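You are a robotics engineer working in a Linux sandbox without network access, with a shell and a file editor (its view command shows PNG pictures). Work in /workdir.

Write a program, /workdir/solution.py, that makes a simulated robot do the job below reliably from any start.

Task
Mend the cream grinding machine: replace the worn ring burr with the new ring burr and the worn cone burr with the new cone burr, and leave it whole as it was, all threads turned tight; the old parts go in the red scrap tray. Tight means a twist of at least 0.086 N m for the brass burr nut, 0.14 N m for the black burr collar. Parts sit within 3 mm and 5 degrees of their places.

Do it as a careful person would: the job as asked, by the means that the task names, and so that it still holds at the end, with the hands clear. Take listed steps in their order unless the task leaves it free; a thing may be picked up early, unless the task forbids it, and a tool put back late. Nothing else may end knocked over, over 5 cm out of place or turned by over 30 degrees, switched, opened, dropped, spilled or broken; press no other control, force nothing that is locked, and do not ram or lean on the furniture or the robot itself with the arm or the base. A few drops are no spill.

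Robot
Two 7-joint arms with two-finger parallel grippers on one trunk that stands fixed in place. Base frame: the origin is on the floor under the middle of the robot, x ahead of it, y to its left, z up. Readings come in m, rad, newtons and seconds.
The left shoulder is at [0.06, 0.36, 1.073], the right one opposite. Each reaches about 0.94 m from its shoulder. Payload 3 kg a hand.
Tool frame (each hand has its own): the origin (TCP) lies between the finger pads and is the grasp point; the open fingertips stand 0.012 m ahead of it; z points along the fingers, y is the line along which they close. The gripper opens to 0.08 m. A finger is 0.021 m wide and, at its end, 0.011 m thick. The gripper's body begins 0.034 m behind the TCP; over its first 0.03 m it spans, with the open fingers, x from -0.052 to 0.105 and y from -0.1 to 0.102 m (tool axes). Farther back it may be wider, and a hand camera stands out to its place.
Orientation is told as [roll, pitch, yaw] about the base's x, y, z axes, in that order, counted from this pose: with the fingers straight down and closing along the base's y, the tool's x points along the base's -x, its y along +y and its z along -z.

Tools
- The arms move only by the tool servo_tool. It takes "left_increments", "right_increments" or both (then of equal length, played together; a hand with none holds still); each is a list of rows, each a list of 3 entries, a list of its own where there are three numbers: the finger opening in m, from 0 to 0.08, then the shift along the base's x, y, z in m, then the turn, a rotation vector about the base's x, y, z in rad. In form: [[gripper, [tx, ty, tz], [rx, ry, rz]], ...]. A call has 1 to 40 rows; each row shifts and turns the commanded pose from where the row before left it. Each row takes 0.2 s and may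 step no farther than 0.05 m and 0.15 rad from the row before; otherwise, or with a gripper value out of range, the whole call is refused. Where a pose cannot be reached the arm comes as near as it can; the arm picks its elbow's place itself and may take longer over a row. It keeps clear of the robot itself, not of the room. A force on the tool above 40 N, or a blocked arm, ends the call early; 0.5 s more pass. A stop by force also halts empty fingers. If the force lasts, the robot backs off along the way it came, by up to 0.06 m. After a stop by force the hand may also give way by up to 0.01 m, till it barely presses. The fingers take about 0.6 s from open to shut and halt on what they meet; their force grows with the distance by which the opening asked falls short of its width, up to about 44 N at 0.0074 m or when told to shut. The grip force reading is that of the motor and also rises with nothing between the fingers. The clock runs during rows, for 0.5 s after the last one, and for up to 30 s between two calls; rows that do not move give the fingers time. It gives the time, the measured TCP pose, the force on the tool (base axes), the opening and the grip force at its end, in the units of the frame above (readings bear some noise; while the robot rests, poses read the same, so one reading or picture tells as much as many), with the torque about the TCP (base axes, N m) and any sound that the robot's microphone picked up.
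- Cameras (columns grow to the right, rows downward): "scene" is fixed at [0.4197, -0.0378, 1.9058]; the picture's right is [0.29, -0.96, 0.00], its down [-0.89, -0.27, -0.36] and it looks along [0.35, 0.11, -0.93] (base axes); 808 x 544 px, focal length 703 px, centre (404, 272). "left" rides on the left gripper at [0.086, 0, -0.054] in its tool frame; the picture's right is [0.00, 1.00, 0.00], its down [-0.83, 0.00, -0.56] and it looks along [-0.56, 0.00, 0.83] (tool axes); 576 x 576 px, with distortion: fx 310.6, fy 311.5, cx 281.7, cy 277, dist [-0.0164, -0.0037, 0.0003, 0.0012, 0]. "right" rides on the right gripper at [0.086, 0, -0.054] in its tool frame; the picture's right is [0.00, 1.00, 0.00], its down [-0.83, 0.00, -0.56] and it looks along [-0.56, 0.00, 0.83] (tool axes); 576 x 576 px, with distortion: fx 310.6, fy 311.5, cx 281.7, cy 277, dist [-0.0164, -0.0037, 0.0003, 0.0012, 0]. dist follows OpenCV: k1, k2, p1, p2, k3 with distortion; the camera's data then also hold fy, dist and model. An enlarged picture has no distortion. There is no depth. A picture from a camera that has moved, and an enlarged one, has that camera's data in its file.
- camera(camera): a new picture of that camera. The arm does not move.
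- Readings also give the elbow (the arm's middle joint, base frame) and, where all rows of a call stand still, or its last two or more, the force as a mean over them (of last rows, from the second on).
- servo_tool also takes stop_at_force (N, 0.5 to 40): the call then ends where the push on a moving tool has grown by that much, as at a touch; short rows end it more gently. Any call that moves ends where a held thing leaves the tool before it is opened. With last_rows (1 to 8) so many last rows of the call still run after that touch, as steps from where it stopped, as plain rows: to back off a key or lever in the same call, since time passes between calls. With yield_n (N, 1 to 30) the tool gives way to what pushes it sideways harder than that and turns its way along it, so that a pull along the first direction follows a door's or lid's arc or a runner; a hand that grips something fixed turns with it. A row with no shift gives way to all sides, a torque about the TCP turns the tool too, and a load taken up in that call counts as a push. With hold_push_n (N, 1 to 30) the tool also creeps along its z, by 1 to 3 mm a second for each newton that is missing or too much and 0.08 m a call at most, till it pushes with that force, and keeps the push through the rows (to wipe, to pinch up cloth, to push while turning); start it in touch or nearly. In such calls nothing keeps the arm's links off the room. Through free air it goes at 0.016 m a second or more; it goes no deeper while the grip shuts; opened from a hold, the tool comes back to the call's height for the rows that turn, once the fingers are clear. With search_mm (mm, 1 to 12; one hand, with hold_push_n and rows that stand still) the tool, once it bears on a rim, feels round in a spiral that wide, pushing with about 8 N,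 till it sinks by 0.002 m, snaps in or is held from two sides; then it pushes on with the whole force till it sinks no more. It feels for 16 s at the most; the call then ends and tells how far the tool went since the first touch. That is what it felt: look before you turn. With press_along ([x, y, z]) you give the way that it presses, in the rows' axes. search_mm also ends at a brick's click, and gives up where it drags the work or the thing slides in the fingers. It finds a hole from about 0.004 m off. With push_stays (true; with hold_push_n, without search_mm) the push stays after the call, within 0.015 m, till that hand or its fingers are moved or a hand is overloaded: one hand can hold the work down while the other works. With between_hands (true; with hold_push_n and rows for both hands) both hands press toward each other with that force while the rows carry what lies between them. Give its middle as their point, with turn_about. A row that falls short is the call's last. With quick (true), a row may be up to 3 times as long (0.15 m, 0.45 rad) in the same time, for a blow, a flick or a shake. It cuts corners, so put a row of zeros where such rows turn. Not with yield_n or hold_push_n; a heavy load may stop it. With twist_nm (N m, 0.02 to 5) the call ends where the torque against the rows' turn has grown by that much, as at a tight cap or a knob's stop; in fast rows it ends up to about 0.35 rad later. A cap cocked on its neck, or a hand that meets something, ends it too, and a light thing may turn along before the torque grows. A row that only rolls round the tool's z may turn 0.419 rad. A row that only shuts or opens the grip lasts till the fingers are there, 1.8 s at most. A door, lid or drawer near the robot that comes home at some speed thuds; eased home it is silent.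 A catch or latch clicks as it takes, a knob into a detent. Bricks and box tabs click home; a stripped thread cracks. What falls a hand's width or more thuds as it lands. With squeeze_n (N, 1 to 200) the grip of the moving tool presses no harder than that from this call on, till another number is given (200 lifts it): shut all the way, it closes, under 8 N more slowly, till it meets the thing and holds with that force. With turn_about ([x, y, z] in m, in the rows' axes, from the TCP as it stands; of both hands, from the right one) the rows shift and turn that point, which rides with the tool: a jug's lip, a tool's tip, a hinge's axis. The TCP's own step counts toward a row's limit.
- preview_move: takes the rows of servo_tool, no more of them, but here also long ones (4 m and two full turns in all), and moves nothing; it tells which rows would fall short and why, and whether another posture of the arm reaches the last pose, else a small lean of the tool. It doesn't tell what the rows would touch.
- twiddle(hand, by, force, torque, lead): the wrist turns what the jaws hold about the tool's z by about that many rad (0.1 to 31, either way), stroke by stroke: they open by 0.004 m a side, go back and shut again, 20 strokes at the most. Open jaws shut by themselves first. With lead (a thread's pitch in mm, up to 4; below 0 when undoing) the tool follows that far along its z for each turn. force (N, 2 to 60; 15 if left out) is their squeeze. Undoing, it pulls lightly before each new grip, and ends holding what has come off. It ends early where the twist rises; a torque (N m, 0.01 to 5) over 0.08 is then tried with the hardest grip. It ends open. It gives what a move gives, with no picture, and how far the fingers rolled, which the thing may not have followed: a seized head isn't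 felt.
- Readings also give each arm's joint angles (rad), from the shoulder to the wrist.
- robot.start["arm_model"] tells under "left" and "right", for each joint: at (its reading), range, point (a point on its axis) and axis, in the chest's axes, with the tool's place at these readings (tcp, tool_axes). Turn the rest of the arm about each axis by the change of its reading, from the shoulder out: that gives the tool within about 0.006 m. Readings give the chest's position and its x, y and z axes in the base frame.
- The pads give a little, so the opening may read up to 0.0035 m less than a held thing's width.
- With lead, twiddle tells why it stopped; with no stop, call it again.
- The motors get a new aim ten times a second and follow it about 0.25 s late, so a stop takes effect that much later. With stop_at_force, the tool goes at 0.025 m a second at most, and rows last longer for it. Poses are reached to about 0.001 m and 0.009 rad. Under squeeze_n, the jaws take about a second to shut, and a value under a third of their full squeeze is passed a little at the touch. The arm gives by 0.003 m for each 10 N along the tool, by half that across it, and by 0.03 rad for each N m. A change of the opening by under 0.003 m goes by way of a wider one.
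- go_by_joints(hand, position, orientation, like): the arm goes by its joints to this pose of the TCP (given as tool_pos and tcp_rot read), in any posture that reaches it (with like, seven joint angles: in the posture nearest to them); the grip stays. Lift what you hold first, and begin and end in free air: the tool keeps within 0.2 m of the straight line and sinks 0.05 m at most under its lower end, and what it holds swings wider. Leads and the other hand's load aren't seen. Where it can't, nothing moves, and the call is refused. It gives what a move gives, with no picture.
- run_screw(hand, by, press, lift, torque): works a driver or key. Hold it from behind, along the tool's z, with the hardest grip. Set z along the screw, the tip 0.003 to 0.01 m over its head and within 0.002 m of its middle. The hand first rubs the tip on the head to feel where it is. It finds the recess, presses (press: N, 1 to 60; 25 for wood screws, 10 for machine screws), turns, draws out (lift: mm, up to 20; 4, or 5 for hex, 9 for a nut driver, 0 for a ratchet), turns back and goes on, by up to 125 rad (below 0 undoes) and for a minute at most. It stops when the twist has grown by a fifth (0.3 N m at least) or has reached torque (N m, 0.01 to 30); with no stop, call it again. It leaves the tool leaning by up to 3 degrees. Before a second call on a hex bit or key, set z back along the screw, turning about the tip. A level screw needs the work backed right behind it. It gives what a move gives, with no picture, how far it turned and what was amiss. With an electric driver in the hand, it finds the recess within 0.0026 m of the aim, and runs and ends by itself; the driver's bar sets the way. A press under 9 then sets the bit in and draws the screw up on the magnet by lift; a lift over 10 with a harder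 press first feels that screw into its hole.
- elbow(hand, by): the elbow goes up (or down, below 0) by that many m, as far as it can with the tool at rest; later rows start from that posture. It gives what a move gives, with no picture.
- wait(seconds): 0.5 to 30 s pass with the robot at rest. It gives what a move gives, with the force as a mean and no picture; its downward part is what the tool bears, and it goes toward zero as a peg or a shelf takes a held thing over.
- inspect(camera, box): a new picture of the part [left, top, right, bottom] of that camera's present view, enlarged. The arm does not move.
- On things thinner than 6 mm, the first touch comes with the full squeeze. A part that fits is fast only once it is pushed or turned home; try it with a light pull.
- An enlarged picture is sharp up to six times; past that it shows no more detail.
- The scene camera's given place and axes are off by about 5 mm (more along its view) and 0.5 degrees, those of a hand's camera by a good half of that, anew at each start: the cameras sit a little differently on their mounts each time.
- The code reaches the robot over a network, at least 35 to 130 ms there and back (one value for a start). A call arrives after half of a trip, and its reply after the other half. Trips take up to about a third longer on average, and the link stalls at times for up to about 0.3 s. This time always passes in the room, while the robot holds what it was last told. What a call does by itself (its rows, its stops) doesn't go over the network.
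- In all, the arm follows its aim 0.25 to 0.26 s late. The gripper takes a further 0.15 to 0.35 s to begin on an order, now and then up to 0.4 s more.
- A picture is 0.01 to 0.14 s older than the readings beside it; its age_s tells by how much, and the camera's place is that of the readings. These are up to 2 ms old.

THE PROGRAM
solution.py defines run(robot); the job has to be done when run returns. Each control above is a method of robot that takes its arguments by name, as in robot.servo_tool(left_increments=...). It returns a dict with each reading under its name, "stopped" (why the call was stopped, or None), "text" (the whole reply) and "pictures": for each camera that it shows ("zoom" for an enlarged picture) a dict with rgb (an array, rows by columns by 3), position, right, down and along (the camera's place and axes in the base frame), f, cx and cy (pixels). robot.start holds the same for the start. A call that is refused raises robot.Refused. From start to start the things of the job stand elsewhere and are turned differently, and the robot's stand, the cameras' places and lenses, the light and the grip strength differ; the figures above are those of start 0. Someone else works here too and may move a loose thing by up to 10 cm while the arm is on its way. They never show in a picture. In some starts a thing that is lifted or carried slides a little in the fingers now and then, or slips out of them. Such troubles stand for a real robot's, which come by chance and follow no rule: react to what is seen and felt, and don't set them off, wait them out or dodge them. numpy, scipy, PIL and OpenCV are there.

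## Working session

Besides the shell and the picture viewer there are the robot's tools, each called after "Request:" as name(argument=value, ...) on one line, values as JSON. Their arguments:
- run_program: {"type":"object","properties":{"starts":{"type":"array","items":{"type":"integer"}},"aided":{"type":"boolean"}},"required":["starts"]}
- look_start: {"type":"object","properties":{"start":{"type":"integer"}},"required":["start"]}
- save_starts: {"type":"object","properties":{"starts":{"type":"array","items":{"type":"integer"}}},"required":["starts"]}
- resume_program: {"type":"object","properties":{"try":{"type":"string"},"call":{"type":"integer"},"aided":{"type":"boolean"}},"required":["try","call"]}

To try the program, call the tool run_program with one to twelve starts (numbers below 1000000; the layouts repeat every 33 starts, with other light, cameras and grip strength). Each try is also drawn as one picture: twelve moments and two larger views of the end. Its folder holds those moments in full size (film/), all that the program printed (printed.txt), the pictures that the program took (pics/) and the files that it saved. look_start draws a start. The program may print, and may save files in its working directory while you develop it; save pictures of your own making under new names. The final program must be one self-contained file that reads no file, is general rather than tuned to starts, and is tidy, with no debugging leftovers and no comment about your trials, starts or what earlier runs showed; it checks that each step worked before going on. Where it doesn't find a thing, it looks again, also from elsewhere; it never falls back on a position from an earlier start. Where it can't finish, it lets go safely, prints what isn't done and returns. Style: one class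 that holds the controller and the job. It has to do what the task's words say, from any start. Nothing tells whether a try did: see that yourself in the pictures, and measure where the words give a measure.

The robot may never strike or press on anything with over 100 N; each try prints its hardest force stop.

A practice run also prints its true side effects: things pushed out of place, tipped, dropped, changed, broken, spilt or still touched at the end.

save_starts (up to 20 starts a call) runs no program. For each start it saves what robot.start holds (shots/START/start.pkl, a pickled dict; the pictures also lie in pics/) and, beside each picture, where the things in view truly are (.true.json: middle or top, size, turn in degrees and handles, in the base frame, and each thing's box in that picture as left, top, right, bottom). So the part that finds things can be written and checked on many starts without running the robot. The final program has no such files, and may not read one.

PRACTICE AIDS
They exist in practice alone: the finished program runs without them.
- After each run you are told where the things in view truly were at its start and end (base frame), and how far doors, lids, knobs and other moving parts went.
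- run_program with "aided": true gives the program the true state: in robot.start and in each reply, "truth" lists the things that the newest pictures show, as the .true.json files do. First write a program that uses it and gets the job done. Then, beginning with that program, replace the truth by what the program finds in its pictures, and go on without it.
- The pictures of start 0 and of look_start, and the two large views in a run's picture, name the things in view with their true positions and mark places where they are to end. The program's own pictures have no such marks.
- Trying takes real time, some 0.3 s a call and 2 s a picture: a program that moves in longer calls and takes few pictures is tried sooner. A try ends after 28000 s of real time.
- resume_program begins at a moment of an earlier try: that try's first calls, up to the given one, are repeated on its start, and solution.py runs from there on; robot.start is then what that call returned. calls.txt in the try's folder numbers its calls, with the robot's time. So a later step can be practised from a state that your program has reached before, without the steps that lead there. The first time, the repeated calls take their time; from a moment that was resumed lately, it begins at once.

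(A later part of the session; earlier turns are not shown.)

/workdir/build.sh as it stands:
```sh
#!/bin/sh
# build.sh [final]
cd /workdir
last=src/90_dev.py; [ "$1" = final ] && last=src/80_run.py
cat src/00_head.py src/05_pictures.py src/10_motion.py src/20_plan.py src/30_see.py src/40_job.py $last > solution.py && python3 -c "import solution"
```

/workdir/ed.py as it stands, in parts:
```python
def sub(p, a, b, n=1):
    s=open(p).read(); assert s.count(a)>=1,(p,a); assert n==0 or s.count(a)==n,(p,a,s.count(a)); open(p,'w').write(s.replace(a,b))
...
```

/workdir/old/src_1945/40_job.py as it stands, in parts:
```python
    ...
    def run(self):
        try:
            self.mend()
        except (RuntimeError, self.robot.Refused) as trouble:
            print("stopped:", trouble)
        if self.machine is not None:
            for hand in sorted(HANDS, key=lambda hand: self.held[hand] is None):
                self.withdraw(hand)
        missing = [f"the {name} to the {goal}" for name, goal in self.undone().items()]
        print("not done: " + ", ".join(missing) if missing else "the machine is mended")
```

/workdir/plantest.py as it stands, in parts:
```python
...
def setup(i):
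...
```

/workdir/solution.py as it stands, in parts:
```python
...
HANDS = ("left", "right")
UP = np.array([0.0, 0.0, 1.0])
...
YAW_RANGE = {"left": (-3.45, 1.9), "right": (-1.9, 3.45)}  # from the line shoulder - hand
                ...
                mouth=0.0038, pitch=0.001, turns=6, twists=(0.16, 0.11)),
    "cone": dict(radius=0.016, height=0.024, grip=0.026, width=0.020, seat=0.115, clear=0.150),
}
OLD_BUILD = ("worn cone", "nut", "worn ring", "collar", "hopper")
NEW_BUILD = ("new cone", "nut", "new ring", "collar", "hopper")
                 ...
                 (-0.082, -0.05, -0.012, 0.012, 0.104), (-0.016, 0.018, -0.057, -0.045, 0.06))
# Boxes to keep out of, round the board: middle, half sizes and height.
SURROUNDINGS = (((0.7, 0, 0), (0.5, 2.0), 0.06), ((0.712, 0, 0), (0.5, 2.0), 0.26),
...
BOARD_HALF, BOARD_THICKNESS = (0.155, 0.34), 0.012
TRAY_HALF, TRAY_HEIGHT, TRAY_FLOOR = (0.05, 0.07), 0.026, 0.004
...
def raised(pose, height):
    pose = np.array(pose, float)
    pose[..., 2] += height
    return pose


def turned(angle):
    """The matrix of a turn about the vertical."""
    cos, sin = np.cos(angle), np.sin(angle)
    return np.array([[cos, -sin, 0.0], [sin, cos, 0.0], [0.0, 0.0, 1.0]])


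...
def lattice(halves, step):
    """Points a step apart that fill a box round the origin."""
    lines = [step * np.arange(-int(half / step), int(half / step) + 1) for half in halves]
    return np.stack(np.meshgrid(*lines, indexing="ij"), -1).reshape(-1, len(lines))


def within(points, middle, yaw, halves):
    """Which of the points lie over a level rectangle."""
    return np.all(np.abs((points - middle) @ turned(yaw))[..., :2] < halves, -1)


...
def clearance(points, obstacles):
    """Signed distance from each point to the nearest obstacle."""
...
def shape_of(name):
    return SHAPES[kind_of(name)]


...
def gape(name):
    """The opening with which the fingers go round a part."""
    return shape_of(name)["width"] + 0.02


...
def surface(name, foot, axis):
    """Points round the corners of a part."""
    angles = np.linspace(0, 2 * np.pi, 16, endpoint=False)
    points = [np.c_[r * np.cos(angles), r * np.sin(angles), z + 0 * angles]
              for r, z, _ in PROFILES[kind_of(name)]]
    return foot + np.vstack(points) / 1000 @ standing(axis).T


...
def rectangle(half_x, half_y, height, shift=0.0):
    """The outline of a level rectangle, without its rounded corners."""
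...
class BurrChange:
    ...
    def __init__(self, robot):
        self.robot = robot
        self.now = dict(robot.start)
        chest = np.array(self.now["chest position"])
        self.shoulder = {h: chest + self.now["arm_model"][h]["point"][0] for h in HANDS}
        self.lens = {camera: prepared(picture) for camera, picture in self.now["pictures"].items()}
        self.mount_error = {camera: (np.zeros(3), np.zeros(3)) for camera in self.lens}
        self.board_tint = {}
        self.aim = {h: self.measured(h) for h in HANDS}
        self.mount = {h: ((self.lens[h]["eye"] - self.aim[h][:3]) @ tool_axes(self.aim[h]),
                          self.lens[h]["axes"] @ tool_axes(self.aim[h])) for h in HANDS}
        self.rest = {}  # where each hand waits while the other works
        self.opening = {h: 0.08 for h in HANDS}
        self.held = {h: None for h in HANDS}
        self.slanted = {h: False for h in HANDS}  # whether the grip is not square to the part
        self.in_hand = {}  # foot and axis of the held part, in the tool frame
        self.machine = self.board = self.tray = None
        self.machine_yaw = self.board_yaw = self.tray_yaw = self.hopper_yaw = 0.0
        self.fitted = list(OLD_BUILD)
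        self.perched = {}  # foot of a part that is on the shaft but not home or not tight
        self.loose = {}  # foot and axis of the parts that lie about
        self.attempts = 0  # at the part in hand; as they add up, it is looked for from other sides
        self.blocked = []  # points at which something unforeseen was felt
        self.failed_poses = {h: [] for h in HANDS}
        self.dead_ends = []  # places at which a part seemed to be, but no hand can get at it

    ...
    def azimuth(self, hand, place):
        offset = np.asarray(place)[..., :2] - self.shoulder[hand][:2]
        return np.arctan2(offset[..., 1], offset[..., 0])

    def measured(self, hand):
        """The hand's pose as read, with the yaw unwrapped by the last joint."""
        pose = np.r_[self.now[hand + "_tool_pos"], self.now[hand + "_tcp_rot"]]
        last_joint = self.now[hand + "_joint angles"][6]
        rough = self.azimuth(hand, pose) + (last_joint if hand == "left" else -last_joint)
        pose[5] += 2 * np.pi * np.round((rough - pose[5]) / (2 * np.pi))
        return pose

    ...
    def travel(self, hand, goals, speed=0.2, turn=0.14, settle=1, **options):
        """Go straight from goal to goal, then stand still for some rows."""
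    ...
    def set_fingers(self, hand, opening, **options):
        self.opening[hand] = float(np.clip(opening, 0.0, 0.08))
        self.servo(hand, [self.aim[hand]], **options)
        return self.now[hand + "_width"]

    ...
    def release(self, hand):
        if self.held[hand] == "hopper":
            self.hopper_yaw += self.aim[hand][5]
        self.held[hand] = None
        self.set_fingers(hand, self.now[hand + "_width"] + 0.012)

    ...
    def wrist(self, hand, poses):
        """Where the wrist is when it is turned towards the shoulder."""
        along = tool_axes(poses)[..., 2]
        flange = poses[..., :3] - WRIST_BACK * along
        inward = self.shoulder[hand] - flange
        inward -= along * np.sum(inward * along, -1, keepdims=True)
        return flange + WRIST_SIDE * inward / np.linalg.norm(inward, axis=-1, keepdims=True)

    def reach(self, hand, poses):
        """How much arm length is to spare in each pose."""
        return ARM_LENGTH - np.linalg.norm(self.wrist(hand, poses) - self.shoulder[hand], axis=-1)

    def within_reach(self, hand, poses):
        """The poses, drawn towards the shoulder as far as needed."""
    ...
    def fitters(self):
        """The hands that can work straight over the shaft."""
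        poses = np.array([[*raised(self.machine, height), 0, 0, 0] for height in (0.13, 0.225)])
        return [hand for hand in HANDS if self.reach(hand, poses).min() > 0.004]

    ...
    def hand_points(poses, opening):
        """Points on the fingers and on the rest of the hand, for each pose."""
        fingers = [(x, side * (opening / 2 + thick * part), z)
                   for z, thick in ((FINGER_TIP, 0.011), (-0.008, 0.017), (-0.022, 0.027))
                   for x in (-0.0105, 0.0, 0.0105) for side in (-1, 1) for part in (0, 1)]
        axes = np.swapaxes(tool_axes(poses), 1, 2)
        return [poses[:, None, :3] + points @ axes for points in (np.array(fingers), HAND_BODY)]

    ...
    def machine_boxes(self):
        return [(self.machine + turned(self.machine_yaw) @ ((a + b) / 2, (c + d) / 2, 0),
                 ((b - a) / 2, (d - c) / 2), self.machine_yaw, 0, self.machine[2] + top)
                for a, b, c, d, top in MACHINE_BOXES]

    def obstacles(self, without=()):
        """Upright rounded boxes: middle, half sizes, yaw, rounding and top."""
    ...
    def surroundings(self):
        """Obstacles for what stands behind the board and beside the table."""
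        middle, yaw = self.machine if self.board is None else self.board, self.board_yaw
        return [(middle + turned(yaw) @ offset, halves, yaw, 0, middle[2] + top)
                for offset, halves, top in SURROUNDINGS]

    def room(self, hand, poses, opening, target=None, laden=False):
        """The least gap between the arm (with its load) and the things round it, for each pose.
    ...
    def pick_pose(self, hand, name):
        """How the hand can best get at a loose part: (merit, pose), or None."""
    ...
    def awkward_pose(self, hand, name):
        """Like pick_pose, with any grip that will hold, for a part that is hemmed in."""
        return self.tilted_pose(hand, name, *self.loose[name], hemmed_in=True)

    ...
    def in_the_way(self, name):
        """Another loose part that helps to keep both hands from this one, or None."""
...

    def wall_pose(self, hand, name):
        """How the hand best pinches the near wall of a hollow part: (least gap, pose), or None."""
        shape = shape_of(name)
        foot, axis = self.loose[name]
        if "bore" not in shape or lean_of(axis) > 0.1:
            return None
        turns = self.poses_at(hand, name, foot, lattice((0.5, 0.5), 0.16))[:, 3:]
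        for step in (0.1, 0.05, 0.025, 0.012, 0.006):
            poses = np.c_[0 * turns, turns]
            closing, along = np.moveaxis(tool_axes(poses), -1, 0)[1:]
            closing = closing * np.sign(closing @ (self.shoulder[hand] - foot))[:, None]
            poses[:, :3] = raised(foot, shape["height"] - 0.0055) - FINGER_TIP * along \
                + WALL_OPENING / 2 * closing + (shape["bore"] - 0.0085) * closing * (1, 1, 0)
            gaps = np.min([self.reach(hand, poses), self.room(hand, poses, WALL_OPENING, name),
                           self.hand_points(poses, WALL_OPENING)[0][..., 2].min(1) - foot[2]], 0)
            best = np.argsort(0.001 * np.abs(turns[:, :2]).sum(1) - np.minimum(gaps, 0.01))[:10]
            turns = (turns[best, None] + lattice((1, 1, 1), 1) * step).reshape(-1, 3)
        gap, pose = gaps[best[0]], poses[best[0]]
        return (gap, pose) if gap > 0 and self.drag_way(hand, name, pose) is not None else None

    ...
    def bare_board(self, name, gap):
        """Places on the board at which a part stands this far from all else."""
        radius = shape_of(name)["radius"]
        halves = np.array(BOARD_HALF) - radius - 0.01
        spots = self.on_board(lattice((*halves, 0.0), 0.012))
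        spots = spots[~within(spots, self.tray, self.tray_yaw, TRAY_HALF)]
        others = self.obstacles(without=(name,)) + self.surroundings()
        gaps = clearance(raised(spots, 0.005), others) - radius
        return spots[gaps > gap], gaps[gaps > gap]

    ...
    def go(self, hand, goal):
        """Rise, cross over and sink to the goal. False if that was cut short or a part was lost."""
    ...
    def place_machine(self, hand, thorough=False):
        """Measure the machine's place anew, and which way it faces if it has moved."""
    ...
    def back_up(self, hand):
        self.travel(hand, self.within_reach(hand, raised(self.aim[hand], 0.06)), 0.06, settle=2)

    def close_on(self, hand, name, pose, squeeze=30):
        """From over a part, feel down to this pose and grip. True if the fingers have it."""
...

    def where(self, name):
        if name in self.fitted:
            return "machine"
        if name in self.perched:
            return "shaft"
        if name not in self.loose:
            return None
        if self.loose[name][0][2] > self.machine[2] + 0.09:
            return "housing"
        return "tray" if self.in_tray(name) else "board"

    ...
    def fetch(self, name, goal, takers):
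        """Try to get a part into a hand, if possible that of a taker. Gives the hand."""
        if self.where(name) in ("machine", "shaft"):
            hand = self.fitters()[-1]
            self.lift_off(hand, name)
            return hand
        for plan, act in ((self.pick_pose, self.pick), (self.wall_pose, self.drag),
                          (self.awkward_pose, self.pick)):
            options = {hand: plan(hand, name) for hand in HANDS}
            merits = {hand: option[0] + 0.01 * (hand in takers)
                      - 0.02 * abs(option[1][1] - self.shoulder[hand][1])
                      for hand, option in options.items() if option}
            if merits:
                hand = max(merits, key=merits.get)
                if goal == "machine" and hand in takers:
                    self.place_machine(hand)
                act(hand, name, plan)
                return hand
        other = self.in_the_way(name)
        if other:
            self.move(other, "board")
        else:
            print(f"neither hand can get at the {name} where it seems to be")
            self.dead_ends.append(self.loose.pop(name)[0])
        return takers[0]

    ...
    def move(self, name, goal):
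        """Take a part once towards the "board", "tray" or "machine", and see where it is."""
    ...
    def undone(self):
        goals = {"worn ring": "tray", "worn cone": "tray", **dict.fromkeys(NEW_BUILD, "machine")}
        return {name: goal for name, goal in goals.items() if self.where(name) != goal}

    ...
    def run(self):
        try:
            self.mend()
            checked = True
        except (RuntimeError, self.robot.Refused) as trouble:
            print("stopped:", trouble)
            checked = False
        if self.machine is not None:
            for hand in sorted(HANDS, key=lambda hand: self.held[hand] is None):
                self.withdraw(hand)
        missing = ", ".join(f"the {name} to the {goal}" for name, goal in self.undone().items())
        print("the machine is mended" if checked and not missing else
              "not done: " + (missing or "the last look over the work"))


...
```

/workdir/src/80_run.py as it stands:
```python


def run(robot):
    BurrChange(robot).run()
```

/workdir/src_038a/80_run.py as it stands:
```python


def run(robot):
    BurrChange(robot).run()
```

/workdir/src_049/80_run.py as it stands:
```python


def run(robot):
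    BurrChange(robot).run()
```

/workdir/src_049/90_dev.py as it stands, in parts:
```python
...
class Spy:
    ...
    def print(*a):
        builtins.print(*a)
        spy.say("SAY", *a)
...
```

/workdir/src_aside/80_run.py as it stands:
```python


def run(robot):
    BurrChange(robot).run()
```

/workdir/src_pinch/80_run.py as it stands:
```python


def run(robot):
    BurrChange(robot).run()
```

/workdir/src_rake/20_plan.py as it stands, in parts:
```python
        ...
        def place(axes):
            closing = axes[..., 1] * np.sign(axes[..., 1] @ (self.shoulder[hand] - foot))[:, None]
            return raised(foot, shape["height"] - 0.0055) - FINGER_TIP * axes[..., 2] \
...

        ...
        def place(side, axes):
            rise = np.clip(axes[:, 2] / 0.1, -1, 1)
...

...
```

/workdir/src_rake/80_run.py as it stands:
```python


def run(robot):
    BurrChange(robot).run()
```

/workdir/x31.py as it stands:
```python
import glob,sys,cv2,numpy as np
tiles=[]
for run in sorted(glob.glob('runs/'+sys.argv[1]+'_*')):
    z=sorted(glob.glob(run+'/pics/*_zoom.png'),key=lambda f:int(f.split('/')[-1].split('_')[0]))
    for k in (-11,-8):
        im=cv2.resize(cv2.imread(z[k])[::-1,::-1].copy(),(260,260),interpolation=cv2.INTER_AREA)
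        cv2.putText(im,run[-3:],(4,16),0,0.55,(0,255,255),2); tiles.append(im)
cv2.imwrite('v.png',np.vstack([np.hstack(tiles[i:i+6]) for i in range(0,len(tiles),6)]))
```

```bash
cd /workdir && sed -n 1152,1296p solution.py; sed -n 1373,1393p solution.py; grep -n "SHAPES" solution.py; cat ed.py; cat src/90_dev.py | head -120
```

```text
    def look_over(self, hand, point, distance):
        """Take the hand to where it has a free view of the point. False if it can't."""
        ahead = self.azimuth(hand, point)
        yaws = np.roll((0, -0.9, 0.9, -1.7, 1.7, sum(YAW_RANGE[hand]) * 2), -(self.attempts // 2))
        poses = np.array([self.view_pose(hand, point, distance, pitch, ahead + yaw)
                          for yaw in yaws for pitch in (0.3, 0.0, 0.55)])
        fit = (self.reach(hand, poses) > 0.005) & (self.room(hand, poses, 0.08) > 0.03)
        for pose in poses[fit]:
            if self.in_sight(self.lens_at(hand, pose)["eye"], raised(point, 0.03)):
                self.opening[hand] = 0.08
                return self.go(hand, pose)
        return False

    def find_machine(self):
        """Get a first idea of where the machine stands."""
        stack = stack_of(("collar", "hopper"))
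        for attempt, level in enumerate((0.75, 0.75, 0.72, 0.78)):
            ahead = np.array([0.72, 0, level])
            sightings = [(*sweep(self.picture(camera), stack, ahead, (0.25, 0.45)), camera)
                         for camera in self.lens]
            for _, foot, camera in sorted(sightings, key=lambda sighting: -sighting[0]):
                view = self.close_up(camera, raised(foot, 0.16), 0.09)
                foot, _, seen = locate(view, stack, foot, UP, (0.005, 0.008, 0.001))
                if seen > 0.6:
                    self.machine = foot
                    return
            for hand, side in zip(HANDS, (1, -1)):
                aside, yaw = side * (0.2 + 0.02 * attempt), -side * 0.25 * (attempt + 1)
                self.travel(hand, np.array([0.58, aside, 1.22, 0, 0, yaw]), settle=2)
        raise RuntimeError("the machine is nowhere to be seen")

    def calibration_poses(self, hand, point, count):
        """Poses from which a look at the point tells most about the camera's mount."""
        poses = np.array([self.view_pose(hand, point, *view) for view in itertools.product(
            (0.17, 0.25), (-0.3, 0.0, 0.4), self.azimuth(hand, point) + np.linspace(-1.8, 1.8, 7),
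            (-0.3, 0.0, 0.3))])
        poses = poses[(self.reach(hand, poses) > 0.01) & (self.room(hand, poses, 0.08) > 0.025)]
        gains = []
        for pose in poses:
            lens = self.lens_at(hand, pose)
            seen = lens["axes"] @ (point - lens["eye"])
            slope = np.hstack([lens["axes"], np.eye(3), 2 * np.cross(np.eye(3), seen)])
            slope *= np.array([[1.0], [1.0], [0.15]]) / seen[2]
            gains.append(slope.T @ slope)
        known, chosen = np.eye(9) * 0.02, []
        for _ in range(count):
            k = int(np.argmin([np.trace(np.linalg.inv(known + gain)) for gain in gains]))
            known, gains[k] = known + gains[k], 0 * gains[k]
            chosen.append(poses[k])
        return chosen

    def calibrate(self, hand):
        """Look at the hopper from many sides. Puts the camera right; gives the machine's foot."""
        stack = stack_of(("collar", "hopper"))
        foot, sightings = self.machine, []
        poses = self.calibration_poses(hand, raised(foot, 0.18), 10)
        overview = self.view_pose(hand, raised(foot, 0.17), 0.3, 0.0, self.azimuth(hand, foot))
        for pose in [overview, *sorted(poses[:6], key=lambda pose: pose[5]), *poses[6:]]:
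            if pose is not overview:
                pose[:3] += foot - self.machine
            self.go(hand, self.within_reach(hand, pose))
            doubt = 0.005 if sightings else 0.01
            view = self.close_up(hand, raised(foot, 0.17), 0.06 + 2.5 * doubt)
            found, _, seen = locate(view, stack, foot, UP, (doubt, doubt, 0.0001))
            if seen > 0.6:
                foot, _, _ = locate(view, stack, found, UP, (0.003, 0.003, 0.0001))
                sightings.append((view, raised(foot, 0.17)))
            if len(sightings) == 7:
                middle, *self.mount_error[hand] = mount_error(sightings)
                return raised(middle, -0.17)
        raise RuntimeError(f"the {hand} camera does not make out the machine")

    def look_round(self, yaws):
        """See from both sides which of these ways the machine faces. Gives the pictures."""
        views = []
        for hand, side in (("right", -1), ("left", 1)):
            pose = self.view_pose(hand, self.machine + [0.02, 0.17 * side, 0], 0.4, 0.3, 0.0)
            self.go(hand, self.within_reach(hand, pose))
            views.append(self.picture(hand))
        body = np.vstack([rectangle(0.049, 0.049, 0.111), rectangle(0.07, 0.0525, 0.012, -0.018)])
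        _, yaw, seen = fit_flat(views, body, self.machine, (0, 0), yaws)
        if seen > 0.35:
            self.machine_yaw = yaw
        return views

    def survey(self):
        """Find the machine, the board, the tray and the new burrs."""
        self.find_machine()
        for hand, side in zip(HANDS, (1, -1)):
            x, _, z = self.shoulder[hand] + (0.54, 0, 0.2)
            self.rest[hand] = np.array([x, self.machine[1] + 0.33 * side, z, 0, 0, 0])
        feet = []
        for hand in HANDS:
            feet.append(self.calibrate(hand))
            self.machine = np.mean(feet, 0)
        if not self.fitters():
            raise RuntimeError("the machine is out of reach")
        views = self.look_round(np.radians(range(-180, 180, 4)))
        self.board, self.board_yaw, seen = fit_flat(
            views, rectangle(*BOARD_HALF, 0.0), self.machine, (0.08, 0.12),
            self.machine_yaw + np.linspace(-0.1, 0.1, 9))
        if seen < 0.5:
            raise RuntimeError("the board cannot be made out")
        for view in views:
            pixels = project(view, self.on_board(lattice((0.12, 0.3, 0.0), 0.01)))
            colours = sample(view["rgb"], pixels[in_picture(view, pixels)])[0]
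            self.board_tint[view["camera"]] = np.median(tint(colours), 0)
        if not any(self.spot_tray(view) for view in views):
            self.take_stock()
        for name in ("new ring", "new cone"):
            self.search(name)

    def take_stock(self):
        """See anew where the machine, the tray and the loose parts are."""
        self.place_machine(self.fitters()[-1], thorough=True)
        if not any(self.spot_tray(self.picture(hand)) for hand in self.viewpoints(self.tray)):
            raise RuntimeError("the scrap tray is nowhere to be seen")
        for name, (foot, _) in list(self.loose.items()):
            self.search(name, foot)

    def spot_tray(self, view):
        """Look for the red tray in a picture. True if it is there."""
        red = (tint(view["rgb"]) - self.board_tint[view["camera"]])[..., 1] > 0.45
        _, _, sizes, middles = cv2.connectedComponentsWithStats(red.astype(np.uint8))
        for k in 1 + np.argsort(-sizes[1:, cv2.CC_STAT_AREA])[:2]:
            guess = raised(on_level(view, complex(*middles[k]), self.machine[2] + 0.015), -0.015)
            rim = rectangle(*np.array(TRAY_HALF) - 0.0015, TRAY_HEIGHT)
            yaws = np.radians(range(-90, 90, 4))
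            middle, yaw, seen = fit_flat([view], rim, guess, (0.03, 0.03), yaws)
            if seen > 0.45:
                self.tray, self.tray_yaw = middle, yaw
                return True
        return False

    def likeness(self, view, name):
        """For each pixel, how like the part's its colour is."""
        mean, spread = TINTS[name.split()[0]]
        apart = (tint(view["rgb"]) - self.board_tint[view["camera"]] - mean) / spread
        return np.exp(-0.5 * np.sum(apart ** 2, -1)).astype(np.float32)

    def has_colour(self, view, name, foot, axis):
        """Whether the picture has the part's colour where it would show the part."""
        mask = covered(view, surface(name, foot, axis))
        return mask.any() and self.likeness(view, name)[mask].mean() > 0.08

    def viewpoints(self, near=None):
        """Take a hand to one good view after another, and give that hand each time."""
        looks = [] if near is None else [(near, 0.3)]
        looks += [(self.on_board((x, y, 0)), distance) for x, y, distance in (
            (0, 0.17, 0.38), (0, -0.17, 0.38), (0.1, 0, 0.3), (-0.14, 0, 0.3), (0.08, 0.1, 0.26),
            (-0.05, 0.1, 0.26), (0, -0.1, 0.26), (0, 0.36, 0.32), (0, -0.36, 0.32))]
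        for point, distance in looks:
            for hand in sorted(HANDS, key=lambda h: np.linalg.norm(self.shoulder[h] - point)):
                if self.look_over(hand, point, distance):
                    yield hand
                    break

    def search(self, name, near=None):
        """Look everywhere for a part, first where it was last."""
        last = self.loose.pop(name, None)
        for hand in self.viewpoints(near):
            if (last and self.look_at(hand, name, *last, 0.004)) or self.spot_part(hand, name):
                return
            last = None
        raise RuntimeError(f"the {name} is nowhere to be seen within reach")

43:SHAPES = {
164:    return SHAPES[kind_of(name)]
439:    piece, half = [(kind, 0.0)], SHAPES[kind]["height"] / 2
462:    shape = SHAPES[kind]
def sub(p, a, b, n=1):
    s=open(p).read(); assert s.count(a)>=1,(p,a); assert n==0 or s.count(a)==n,(p,a,s.count(a)); open(p,'w').write(s.replace(a,b))
def swap(p, start, end, new):
    s=open(p).read(); a=s.index(start); b=s.index(end,a+1) if end else len(s); open(p,'w').write(s[:a]+new+s[b:])
H,P,M,L,E,J,D=['src/'+f for f in('00_head.py','05_pictures.py','10_motion.py','20_plan.py','30_see.py','40_job.py','90_dev.py')]


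import base64, pickle, json, sys, traceback, builtins, time


class Spy:
    """Development only: logs every call."""
    def __init__(self, robot):
        self.r, self.start, self.Refused, self.job, self.n, self.pics = robot, robot.start, robot.Refused, None, 0, 0
        self.log = open("log.txt", "w")
        self.cpu = time.process_time()

    def say(self, *a):
        self.log.write(" ".join(str(x) for x in a) + "\n")
        self.log.flush()

    def __getattr__(self, method):
        def call(**k):
            spent = time.process_time() - self.cpu
            r = getattr(self.r, method)(**k)
            self.cpu = time.process_time()
            self.n += 1
            job = self.job
            frames = [f for f in traceback.extract_stack()[:-1] if f.name not in ("run", "<module>", "servo", "travel", "<genexpr>", "<listcomp>", "wrapped")]
            names = [f.name for f in frames]
            where = ">".join(names[names.index("bring") + 1:] if "bring" in names else names[-3:])
            cpu = f" cpu{spent:.1f}" if spent > 1.5 else ""
            if r.get("pictures"):
                job.now.update(r)
                for cam, p in r["pictures"].items():
                    h = k.get("camera")
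                    meta = {a: (b.tolist() if hasattr(b, "tolist") else b) for a, b in p.items() if a != "rgb"}
                    rec = dict(k=self.pics, call=self.n, tag=where, hand=h, kind=cam, meta=meta, truth=r.get("truth"),
                               pose=job.measured(h).tolist() if h != "scene" else None, width=job.now.get(str(h) + "_width"),
                               build=list(job.fitted), held=dict(job.held), mount=np.array(job.mount_error[h]).tolist(),
                               machine=None if job.machine is None else job.machine.tolist(), tint=job.board_tint[h].tolist() if h in job.board_tint else None)
                    state = {a: b for a, b in job.__dict__.items() if a not in ("robot", "now", "lens") and not callable(b)}
                    state["lens"] = {c: dict(v, rgb=v["rgb"].shape, edges={}) for c, v in job.lens.items()}
                    rec["state"] = base64.b64encode(pickle.dumps(state)).decode()
                    with open("index.jsonl", "a") as f:
                        f.write(json.dumps(rec) + "\n")
                    self.pics += 1
                    self.truth = r.get("truth") or []
                    self.say(f"  #{self.n} PIC {self.pics - 1} {h} {cam} {where}{cpu}")
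            elif method == "servo_tool":
                h = "left" if "left_increments" in k else "right"
                rows = k[h + "_increments"]
                goal = job.aim[h][:3] + np.sum([x[1] for x in rows], 0)
                opts = {a: b for a, b in k.items() if "increments" not in a}
                extra = [l for l in r["text"].split("\n") if not l.startswith(("time", "left_", "right_", "chest", "left joints", "right joints", "stops so far"))]
                err = np.round((np.array(r[h + "_tool_pos"]) - goal) * 1000, 1).tolist()
                self.say(f"  #{self.n} {r['time']} {where} {h[0]} n{len(rows)} p{r[h + '_tool_pos']} e{err} r{r[h + '_tcp_rot']} F{r.get(h + '_mean force') or r[h + '_ft_force']} T{r[h + '_torque'][2]} E{np.round(r[h + '_elbow'], 2).tolist()} w{r[h + '_width']} g{r[h + '_grasp_force']} {opts or ''} {' | '.join(e[:260] for e in extra)}{cpu}")
            else:
                h = k["hand"]
                self.say(f"  #{self.n} {r['time']} {method} {k} p{r[h + '_tool_pos']} aim{job.aim[h][:3]} E{job.now[h + '_elbow']} -> {r[h + '_elbow']}", [l for l in r["text"].split("\n") if not l.startswith(("time", "left_", "right_", "chest", "left joints", "right joints", "stops so far"))])
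            return r
        return call


STATE = None


def run(robot):
    global print, locate, fit_flat
    spy = Spy(robot)
    if STATE is None:
        job = BurrChange(spy)
    else:
        job = object.__new__(BurrChange)
        job.__dict__.update(pickle.loads(base64.b64decode(STATE)), robot=spy, now=dict(robot.start))
        for v in job.lens.values():
            v["rgb"] = np.zeros(v["rgb"], np.uint8)
    spy.job = job
    np.set_printoptions(precision=4, suppress=True, linewidth=200)

    def print(*a):
        builtins.print(*a)
        spy.say("SAY", *a)
    plain = locate

    def locate(view, pieces, foot, axis, spread, hiding=()):
        found = plain(view, pieces, foot, axis, spread, hiding)
        if sys._getframe(1).f_code.co_name != "<listcomp>" and not (sys._getframe(1).f_code.co_name == "locate_any_way_up" and spread[1] == 0.003):
            true = [(t["name"], t["centre"], t["foot_top_z"][0], t["tilt"]) for t in getattr(spy, "truth", []) if "foot_top_z" in t and pieces[-1][0] in t["name"] and "lid" not in t["name"] and np.hypot(*(t["centre"][:2] - found[0][:2])) < 0.05]
            spy.say("      locate", [p[0] for p in pieces], spread, "foot", found[0], "moved", np.round((found[0] - foot) * 1000, 1), "lean", round(np.degrees(lean_of(found[1])), 1), "seen", round(found[2], 2), true or "")
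        return found

    flat = fit_flat

    def fit_flat(*a):
        found = flat(*a)
        spy.say("      fit_flat", found[0], np.round(found[1:], 3))
        return found

    def trace(name):
        inner = getattr(job, name)

        def wrapped(*a, **k):
            if name in ("bring", "fit", "pick", "drag", "lift_off", "search", "set_down"):
                spy.say("BEGIN", name, *[getattr(x, "__name__", x) for x in a])
            out = inner(*a, **k)
            if name not in ("bring", "fit", "pick", "drag", "lift_off", "set_down"):
                spy.say("    ->", name, [x for x in a if isinstance(x, str)], out, *([job.machine, job.machine_yaw, job.board, job.board_yaw, job.tray, job.tray_yaw, job.loose, job.mount_error] if name == "survey" else [round(job.machine_yaw, 3)] if name == "place_machine" else []))
            return out
        setattr(job, name, wrapped)
    for name in "bring fit pick drag lift_off search set_down look_at spot_part spot_tray has_colour is_mistaken find_on_machine survey calibrate place_machine".split():
        trace(name)
    try:
        job.run()
    except Exception:
        print(traceback.format_exc())
```

```bash
cd /workdir && cat > x51.py <<'EOF'
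from ed import *
sub(H,'''    "cone": dict(radius=0.016, height=0.024, grip=0.026, width=0.020, seat=0.115, clear=0.150),
''','''    "cone": dict(radius=0.016, height=0.024, grip=0.026, width=0.020, seat=0.115, clear=0.150),
    "seat": dict(radius=0.027, height=0.010, grip=0.015, width=0.054, seat=0.112),
''')
sub(P,'''        self.fitted = list(OLD_BUILD)
''','''        self.vacated = []  # the boxes of the machine's own place while it is set aside
        self.fitted = list(OLD_BUILD)
''') if '''        self.fitted = list(OLD_BUILD)
''' in open(P).read() else print("no init")
sub(L,'''    def wall_pose(self, hand, name):
''','''    def can_carry_machine(self, hand, goal):
        """Whether the hand can take the machine straight to this place without brushing things."""
        plate = goal + MACHINE_PLATE[:, 0] @ turned(self.machine_yaw).T
        rim = self.tray + rectangle(*TRAY_HALF, 0.0)[:, 0] @ turned(self.tray_yaw).T
        points = np.vstack([rim, *(surface(name, *place) for name, place in self.loose.items())])
        shifts = np.linspace(0, 1, 9)[:, None, None] * (goal - self.machine)
        gaps = clearance(points - shifts, self.machine_boxes())
        return np.all(gaps >= np.minimum(gaps[0], 0.012) - 0.0005) \\
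            and within(plate, self.board, self.board_yaw, BOARD_HALF).all() \\
            and self.reach(hand, np.r_[raised(goal, 0.125), 0, 0, 0]) > 0.004

    def spot_aside(self, hand, name):
        """The place for the machine that best lets a hand get at a part behind it, or None."""
        home, options = self.machine, []
        spots = home + lattice((0.04, 0.13, 0.0), 0.02) @ turned(self.board_yaw).T
        for spot in [spot for spot in spots if self.can_carry_machine(hand, spot)]:
            self.machine = spot
            grips = [self.pick_pose(h, name) or self.awkward_pose(h, name) for h in HANDS]
            options += [(grip[0] - 0.03 * np.linalg.norm(spot - home), spot)
                        for grip in grips if grip]
        self.machine = home
        return max(options, key=lambda option: option[0])[1] if options else None

    def wall_pose(self, hand, name):
''')
sub(L,'''        others = self.obstacles(without=(name,)) + self.surroundings()
        gaps = clearance(raised(spots, 0.005), others) - radius
''','''        others = self.obstacles(without=(name,)) + self.surroundings() + self.vacated
        gaps = clearance(raised(spots, 0.005), others) - radius
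''')
sub(L,'''        plate = goal + MACHINE_PLATE[:, 0] @ turned(self.machine_yaw).T
''','''        plate = goal + rectangle(*MACHINE_PLATE)[:, 0] @ turned(self.machine_yaw).T
''')
sub(E,"rectangle(0.07, 0.0525, 0.012, -0.018)","rectangle(*MACHINE_PLATE)")
sub(H,'''# Boxes to keep out of''','''MACHINE_PLATE = (0.07, 0.0525, 0.012, -0.018)  # half sizes, height and shift from the shaft
# Boxes to keep out of''')
EOF
grep -ln "self.fitted = list" src/*; python3 x51.py; sh build.sh final; cat > x52.py <<'EOF'
import sys,time,pickle, plantest, numpy as np
from solution import *
j=plantest.setup(6)
z=j.machine[2]; j.fitted=[]
j.loose.update({'hopper':(np.array([.7,-.209,z]),UP),'collar':(np.array([.677,-.34,z]),UP),'nut':(np.array([.686,.117,z]),UP)})
name='new cone'; foot=np.array([.896,-.006,z]); j.loose[name]=(foot,UP)
home=j.machine; t=time.time()
for s in lattice((0.04,0.13,0),0.02):
    j.machine=home
    if not j.can_carry_machine('right',home+s): continue
    j.machine=home+s
    o=[(h[0],k,round(g[0],4),g[1][3:].round(2).tolist(),round(j.room(h,g[1],0.04,name)[0],4)) for h in HANDS for k,g in (('p',j.pick_pose(h,name)),('a',j.awkward_pose(h,name))) if g]
    print(s[:2],o)
print(time.time()-t)
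EOF
python3 x52.py
```

```text
src/05_pictures.py
[-0.04 -0.06] []
[-0.04 -0.04] []
[-0.04 -0.02] []
[-0.04  0.  ] []
[-0.04  0.02] []
[-0.04  0.04] []
[-0.04  0.06] []
[-0.04  0.08] []
[-0.02 -0.06] []
[-0.02 -0.04] []
[-0.02 -0.02] []
[-0.02  0.  ] []
[-0.02  0.02] []
[-0.02  0.04] []
[-0.02  0.06] []
[-0.02  0.08] []
[ 0.   -0.06] []
[ 0.   -0.04] []
[ 0.   -0.02] []
[0. 0.] []
[0.   0.02] []
[0.   0.04] []
[0.   0.06] []
[ 0.02 -0.06] []
[ 0.02 -0.04] []
[ 0.02 -0.02] []
[0.02 0.  ] []
[0.02 0.02] []
[ 0.04 -0.08] []
[ 0.04 -0.06] []
[ 0.04 -0.04] []
[ 0.04 -0.02] []
13.275247573852539
```

```bash
cd /workdir && cat > x52.py <<'EOF'
import sys,time,pickle, plantest, numpy as np
from solution import *
j=plantest.setup(6)
z=j.machine[2]; j.fitted=[]
j.loose.update({'hopper':(np.array([.7,-.209,z]),UP),'collar':(np.array([.677,-.34,z]),UP),'nut':(np.array([.686,.117,z]),UP)})
name='new cone'; foot=np.array([.896,-.006,z]); j.loose[name]=(foot,UP)
home=j.machine; t=time.time()
for s in [(0,-.08,0),(0,-.1,0),(0,-.12,0),(0,-.14,0),(-.04,-.08,0),(-.04,-.1,0),(-.04,-.12,0),(0,.14,0),(0,.2,0),(-1,0,0)]:
    j.machine=home+s
    o=[(h[0],k,round(g[0],4),g[1][3:].round(2).tolist(),round(j.room(h,g[1],0.04,name)[0],4),round(j.reach(h,g[1]),4)) for h in HANDS for k,g in (('p',j.pick_pose(h,name)),('a',j.awkward_pose(h,name))) if g]
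    print(s[:2],o)
for p in (0.4,0.5,0.6,0.7,0.8,0.9,1.0):
    for yaw in (-0.41,-0.41-np.pi):
        pose=np.r_[raised(foot,0.027),0,p if yaw>-1 else -p,yaw]
        print(p,round(yaw,2),j.reach('left',pose).round(4),j.room('left',pose,0.04,name), j.hand_points(pose[None],0.04)[1][0][:,2].min()-z)
EOF
python3 x52.py
```

```text
(0, -0.08) []
(0, -0.1) []
(0, -0.12) []
(0, -0.14) []
(-0.04, -0.08) []
(-0.04, -0.1) []
(-0.04, -0.12) []
(0, 0.14) []
(0, 0.2) []
(-1, 0) []
0.4 -0.41 -0.1956 [-0.04] 0.04858061523838186
0.4 -3.55 -0.1956 [-0.04] 0.035174500772667705
0.5 -0.41 -0.218 [-0.05] 0.0441938349633193
0.5 -3.55 -0.218 [-0.05] 0.02373288828067066
0.6 -0.41 -0.2405 [-0.06] 0.03725470089912275
0.6 -3.55 -0.2405 [-0.06] 0.0123239196890097
0.7 -0.41 -0.2626 [-0.068] 0.03021310525329557
0.7 -3.55 -0.2626 [-0.068] 0.0010615896405489211
0.8 -0.41 -0.2843 [-0.075] 0.02313940532188874
0.8 -3.55 -0.2843 [-0.075] -0.009941572385698705
0.9 -0.41 -0.3054 [-0.088] 0.016104279176362812
0.9 -3.55 -0.3054 [-0.088] -0.020575626431928784
1.0 -0.41 -0.3256 [-0.105] 0.009178019471660082
1.0 -3.55 -0.3256 [-0.105] -0.03224917052107801
```

```bash
cd /workdir && cat > x52.py <<'EOF'
import sys,time,pickle, plantest, numpy as np
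from solution import *
j=plantest.setup(6)
z=j.machine[2]; j.fitted=[]
j.loose.update({'hopper':(np.array([.7,-.209,z]),UP),'collar':(np.array([.677,-.34,z]),UP),'nut':(np.array([.686,.117,z]),UP)})
name='new cone'; foot=np.array([.896,-.006,z]); j.loose[name]=(foot,UP)
home=j.machine; j.machine=home+(-1,0,0)
for h in HANDS:
  az=j.azimuth(h,foot); sg=-1 if h=='left' else 1
  for p in (0.5,0.6,0.7,0.8,0.9,1.0,1.1,1.2):
    for yaw,pp in ((az,-p),(az+sg*np.pi,p)):
        pose=np.r_[raised(foot,0.027),0,pp,yaw]
        f,b=j.hand_points(pose[None],0.04)
        print(h,pp,round(yaw,2),'reach',j.reach(h,pose).round(4),j.reach(h,raised(pose,.06)).round(4),'room',j.room(h,pose,0.04,name), 'body',(b[0][:,2].min()-z).round(4),'sur',clearance(b,j.surroundings()).min().round(4), 'wrist', (j.wrist(h,pose)+j.shoulder[h]*0)[2].round(3)-z)
EOF
python3 x52.py | grep left
```

```text
left -0.5 -0.41 reach -0.033 -0.023 room [0.024] body 0.0237 sur 0.0419 wrist 0.16600000000000004
left 0.5 -3.55 reach -0.033 -0.023 room [0.029] body 0.0442 sur 0.0285 wrist 0.16600000000000004
left -0.6 -0.41 reach -0.0242 -0.0126 room [0.012] body 0.0123 sur 0.0457 wrist 0.14800000000000002
left 0.6 -3.55 reach -0.0242 -0.0126 room [0.037] body 0.0373 sur 0.0396 wrist 0.14800000000000002
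left -0.7 -0.41 reach -0.0183 -0.0049 room [0.001] body 0.0011 sur 0.0495 wrist 0.129
left 0.7 -3.55 reach -0.0183 -0.0049 room [0.03] body 0.0302 sur 0.0495 wrist 0.129
left -0.8 -0.41 reach -0.0151 -0.0 room [-0.01] body -0.0099 sur 0.0532 wrist 0.10799999999999998
left 0.8 -3.55 reach -0.0151 -0.0 room [0.023] body 0.0231 sur 0.0532 wrist 0.10799999999999998
left -0.9 -0.41 reach -0.0149 0.002 room [-0.021] body -0.0206 sur 0.0568 wrist 0.08699999999999997
left 0.9 -3.55 reach -0.0149 0.002 room [0.016] body 0.0161 sur 0.0568 wrist 0.08699999999999997
left -1.0 -0.41 reach -0.0176 0.001 room [-0.032] body -0.0322 sur 0.0603 wrist 0.06499999999999995
left 1.0 -3.55 reach -0.0176 0.001 room [-0.006] body 0.0092 sur 0.0603 wrist 0.06499999999999995
left -1.1 -0.41 reach -0.0232 -0.0028 room [-0.044] body -0.0442 sur 0.0636 wrist 0.04200000000000004
left 1.1 -3.55 reach -0.0232 -0.0028 room [-0.025] body 0.0024 sur 0.0636 wrist 0.04200000000000004
left -1.2 -0.41 reach -0.0315 -0.0096 room [-0.055] body -0.0554 sur 0.0669 wrist 0.020000000000000018
left 1.2 -3.55 reach -0.0315 -0.0096 room [-0.04] body -0.0041 sur 0.0669 wrist 0.020000000000000018
```

```bash
cd /workdir && cat > x53.py <<'EOF'
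import sys,time,pickle, plantest, numpy as np
from solution import *
part=int(sys.argv[1]); rng=np.random.default_rng(part); n=0
for i in range(part,33,2):
    j=plantest.setup(i); z=j.machine[2]; start=dict(j.loose)
    for name in ('new cone','new ring'):
        j.loose=dict(start); j.fitted=[] if name=='new cone' else ['new cone','nut']
        if name=='new ring': j.loose.pop('new cone')
        j.loose.update({'hopper':(j.machine+(-.063,-.169,0),UP),'collar':(j.machine+(-.086,-.3,0),UP)})
        if name=='new cone': j.loose['nut']=(j.machine+(-.077,.157,0),UP)
        for k in range(30):
            a=rng.uniform(0,6.283); foot=np.r_[start[name][0][:2]+rng.uniform(.04,.1)*np.array([np.cos(a),np.sin(a)]),z]
            r=shape_of(name)['radius']
            if not within(foot,j.board,0,np.array(BOARD_HALF)-0.005) or clearance(raised(foot,.005),j.obstacles((name,)))<r+0.003: continue
            n+=1; j.loose[name]=(foot,UP)
            if foot[0]<j.machine[0]-0.02 and abs(foot[1]-j.machine[1])>0.11: continue
            if any(p(h,name) for p in (j.pick_pose,j.wall_pose,j.awkward_pose) for h in HANDS): continue
            if j.in_the_way(name): continue
            home=j.machine; j.machine=home+(-1,0,0); free=any(j.pick_pose(h,name) or j.awkward_pose(h,name) for h in HANDS); j.machine=home
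            t=time.time(); s=j.spot_aside(j.fitters()[-1],name) if free else None
            print(i,name,foot[:2],(foot-home)[:2],'free' if free else 'far',None if s is None else (s-home)[:2],round(time.time()-t),flush=True)
print('samples',n)
EOF
(OMP_NUM_THREADS=1 timeout 200 python3 x53.py 0 > a0.txt & OMP_NUM_THREADS=1 timeout 200 python3 x53.py 1 > a1.txt; wait); cat a0.txt a1.txt
```

```text
6 new cone [ 0.866 -0.001] [0.103 0.039] free [-0.04 -0.06] 42
6 new cone [0.88 0.05] [0.117 0.09 ] free [-0.02 -0.06] 18
6 new cone [ 0.886 -0.005] [0.123 0.035] free None 10
6 new cone [ 0.869 -0.005] [0.106 0.035] free [-0.04 -0.06] 27
6 new cone [ 0.877 -0.006] [0.114 0.034] free [-0.04 -0.06] 17
6 new cone [0.855 0.021] [0.092 0.061] free [ 0.04 -0.08] 30
6 new cone [0.913 0.046] [0.15  0.086] far None 0
samples 687
```

```bash
cd /workdir && cat > x54.py <<'EOF'
from ed import *
sub(J,'''    def where(self, name):
''','''    def carry_machine(self, hand, goal):
        """Lift the machine a little and set it down at this place. True if it is seen there."""
        name = "collar" if "collar" in self.fitted else "seat"
        shape = shape_of(name)
        self.place_machine(hand)
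        for _ in range(4):
            yaw = self.machine_yaw + np.pi / 2 * np.sign(sum(YAW_RANGE[hand]))
            pose = np.r_[raised(self.machine, shape["seat"] + shape["grip"]), 0, 0, yaw]
            self.set_fingers(hand, gape(name))
            if self.go(hand, self.within_reach(hand, raised(pose, 0.05))) \\
                    and self.close_on(hand, name, pose, 200):
                start, before = self.aim[hand], self.measured(hand)
                end = start + np.r_[goal - self.machine, 0, 0, 0]
                self.travel(hand, [raised(start, 0.008), raised(end, 0.008), end], 0.02, settle=2)
                self.machine = self.machine + (self.measured(hand) - before)[:3] * (1, 1, 0)
                self.release(hand)
                self.back_up(hand)
            self.blocked = []
            self.place_machine(hand, thorough=True)
            if np.linalg.norm(self.machine - goal) < 0.0025:
                return True
        return False

    def reach_past_machine(self, name):
        """Set the machine aside, take a part from behind it, and set the machine back.

        False if that is no way to get at the part."""
        hand, home = self.fitters()[-1], self.machine
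        movable = not (self.vacated or self.perched or "hopper" in self.fitted)
        spot = self.spot_aside(hand, name) if movable else None
        if spot is None:
            return False
        print(f"the machine is set aside to get at the {name}")
        self.vacated = self.machine_boxes()
        self.carry_machine(hand, spot)
        hemmed_in = self.loose[name][0]
        for _ in range(4):
            self.move(name, "board")
            if np.linalg.norm(self.loose[name][0] - hemmed_in) > 0.06 \\
                    and self.can_carry_machine(hand, home):
                break
        if self.can_carry_machine(hand, home) and self.carry_machine(hand, home):
            self.vacated = []
        return True

    def where(self, name):
''')
sub(J,'''            self.move(other, "board")
        else:
''','''            self.move(other, "board")
        elif not self.reach_past_machine(name):
''')
sub('src/80_run.py' if 'missing = ' in open('src/80_run.py').read() else J,'''        missing = ", ".join(f"the {name} to the {goal}" for name, goal in self.undone().items())
        print("the machine is mended" if checked and not missing else
              "not done: " + (missing or "the last look over the work"))
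''','''        missing = [f"the {name} to the {goal}" for name, goal in self.undone().items()]
        if self.vacated:
            missing.append("the machine back to its place")
        print("the machine is mended" if checked and not missing else
              "not done: " + (", ".join(missing) or "the last look over the work"))
''')
sub(D,'"bring fit pick drag lift_off search set_down look_at','"reach_past_machine spot_aside carry_machine bring fit pick drag lift_off search set_down look_at')
EOF
python3 x54.py && sh build.sh && python3 -m py_compile solution.py && ls -d runs/*560
```

```text
runs/037_start560
runs/038_start560
runs/039_start560
runs/040_start560
runs/041_start560
runs/042_start560
runs/043_start560
```

Request:
run_program(starts=[560], aided=true)

```text
start 560: the program ran to its end; ended at 923 s after 540 calls; force stops 0; side effects: none; picture: runs/052_start560/film.png
truly, at the start (base frame, m): new cone burr middle [0.806, 0.061, 0.764], turned 150.0 degrees; new ring burr middle [0.799, 0.177, 0.764], turned -113.0 degrees; bean hopper middle [0.763, -0.04, 0.923], turned -90.0 degrees; black burr collar middle [0.763, -0.04, 0.885], turned -90.0 degrees; walnut hopper lid middle [0.763, -0.04, 0.955], turned -90.0 degrees; scrap top [0.858, -0.285, 0.756], turned -90.0 degrees
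truly, at the end (base frame, m): bean hopper middle [0.764, -0.04, 0.923], turned -90.0 degrees; black burr collar middle [0.763, -0.04, 0.885], turned 114.0 degrees; walnut hopper lid middle [0.764, -0.04, 0.955], turned -90.0 degrees; worn ring burr middle [0.856, -0.325, 0.768], turned -40.0 degrees; worn cone burr middle [0.841, -0.267, 0.768], turned -106.0 degrees; scrap top [0.858, -0.285, 0.756], turned -90.0 degrees
the nut holds against a twist of 0.11 N m or more
the new ring slipped out of the right hand
the collar holds against a twist of 0.17 N m or more
the machine is mended
```

```bash
cd /workdir && grep -c "" runs/052_start560/log.txt && grep -n "SAY\|reach_past\|spot_aside\|carry_machine" runs/052_start560/log.txt | cut -c1-160; grep -n "BEGIN bring" runs/052_start560/log.txt; ls -la --time-style=full-iso runs/052_start560 | cut -c30-; grep -n "new cone burr" runs/052_start560/log.txt | grep -o "new cone burr', \[[^]]*\]" | uniq
```

```text
808
526:SAY the nut holds against a twist of 0.11 N m or more
596:SAY the new ring slipped out of the right hand
723:SAY the collar holds against a twist of 0.17 N m or more
808:SAY the machine is mended
98:BEGIN bring hopper board
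132:BEGIN bring collar board
180:BEGIN bring worn ring tray
212:BEGIN bring nut board
297:BEGIN bring worn cone tray
330:BEGIN bring new cone machine
436:BEGIN bring nut machine
537:BEGIN bring new ring machine
660:BEGIN bring collar machine
734:BEGIN bring hopper machine

 4096 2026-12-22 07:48:47.603351203 +0000 .
12288 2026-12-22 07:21:19.015294385 +0000 ..
11971 1970-01-01 00:00:00.000000000 +0000 calls.txt
 4096 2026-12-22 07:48:47.495351199 +0000 film
91288 1970-01-01 00:00:00.000000000 +0000 film.png
08152 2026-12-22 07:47:59.095349531 +0000 index.jsonl
24342 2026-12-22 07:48:02.875349661 +0000 log.txt
 4096 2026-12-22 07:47:59.074525600 +0000 pics
  168 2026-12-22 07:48:02.875349661 +0000 printed.txt
06027 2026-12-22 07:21:19.023488368 +0000 solution.py
new cone burr', [0.806, 0.061, 0.764]
new cone burr', [0.689, 0.223, 0.804]
new cone burr', [0.686, 0.225, 0.764]
new cone burr', [0.711, 0.08, 0.803]
new cone burr', [0.712, 0.079, 0.764]
new cone burr', [0.761, -0.041, 0.934]
new cone burr', [0.763, -0.04, 0.879]
```

```bash
cd /workdir && cp solution.py dev_052.py && cp old/final_049.py solution.py && cmp solution.py runs/051_start608/solution.py && echo "solution.py is the tested file again"
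```

```text
solution.py is the tested file again
```

```bash
cd /workdir && mv src src_aside && cp -r src_049 src && python3 x31.py 051 && cp v.png v051.png && cmp solution.py old/final_049.py
```

```text
(no output)
```

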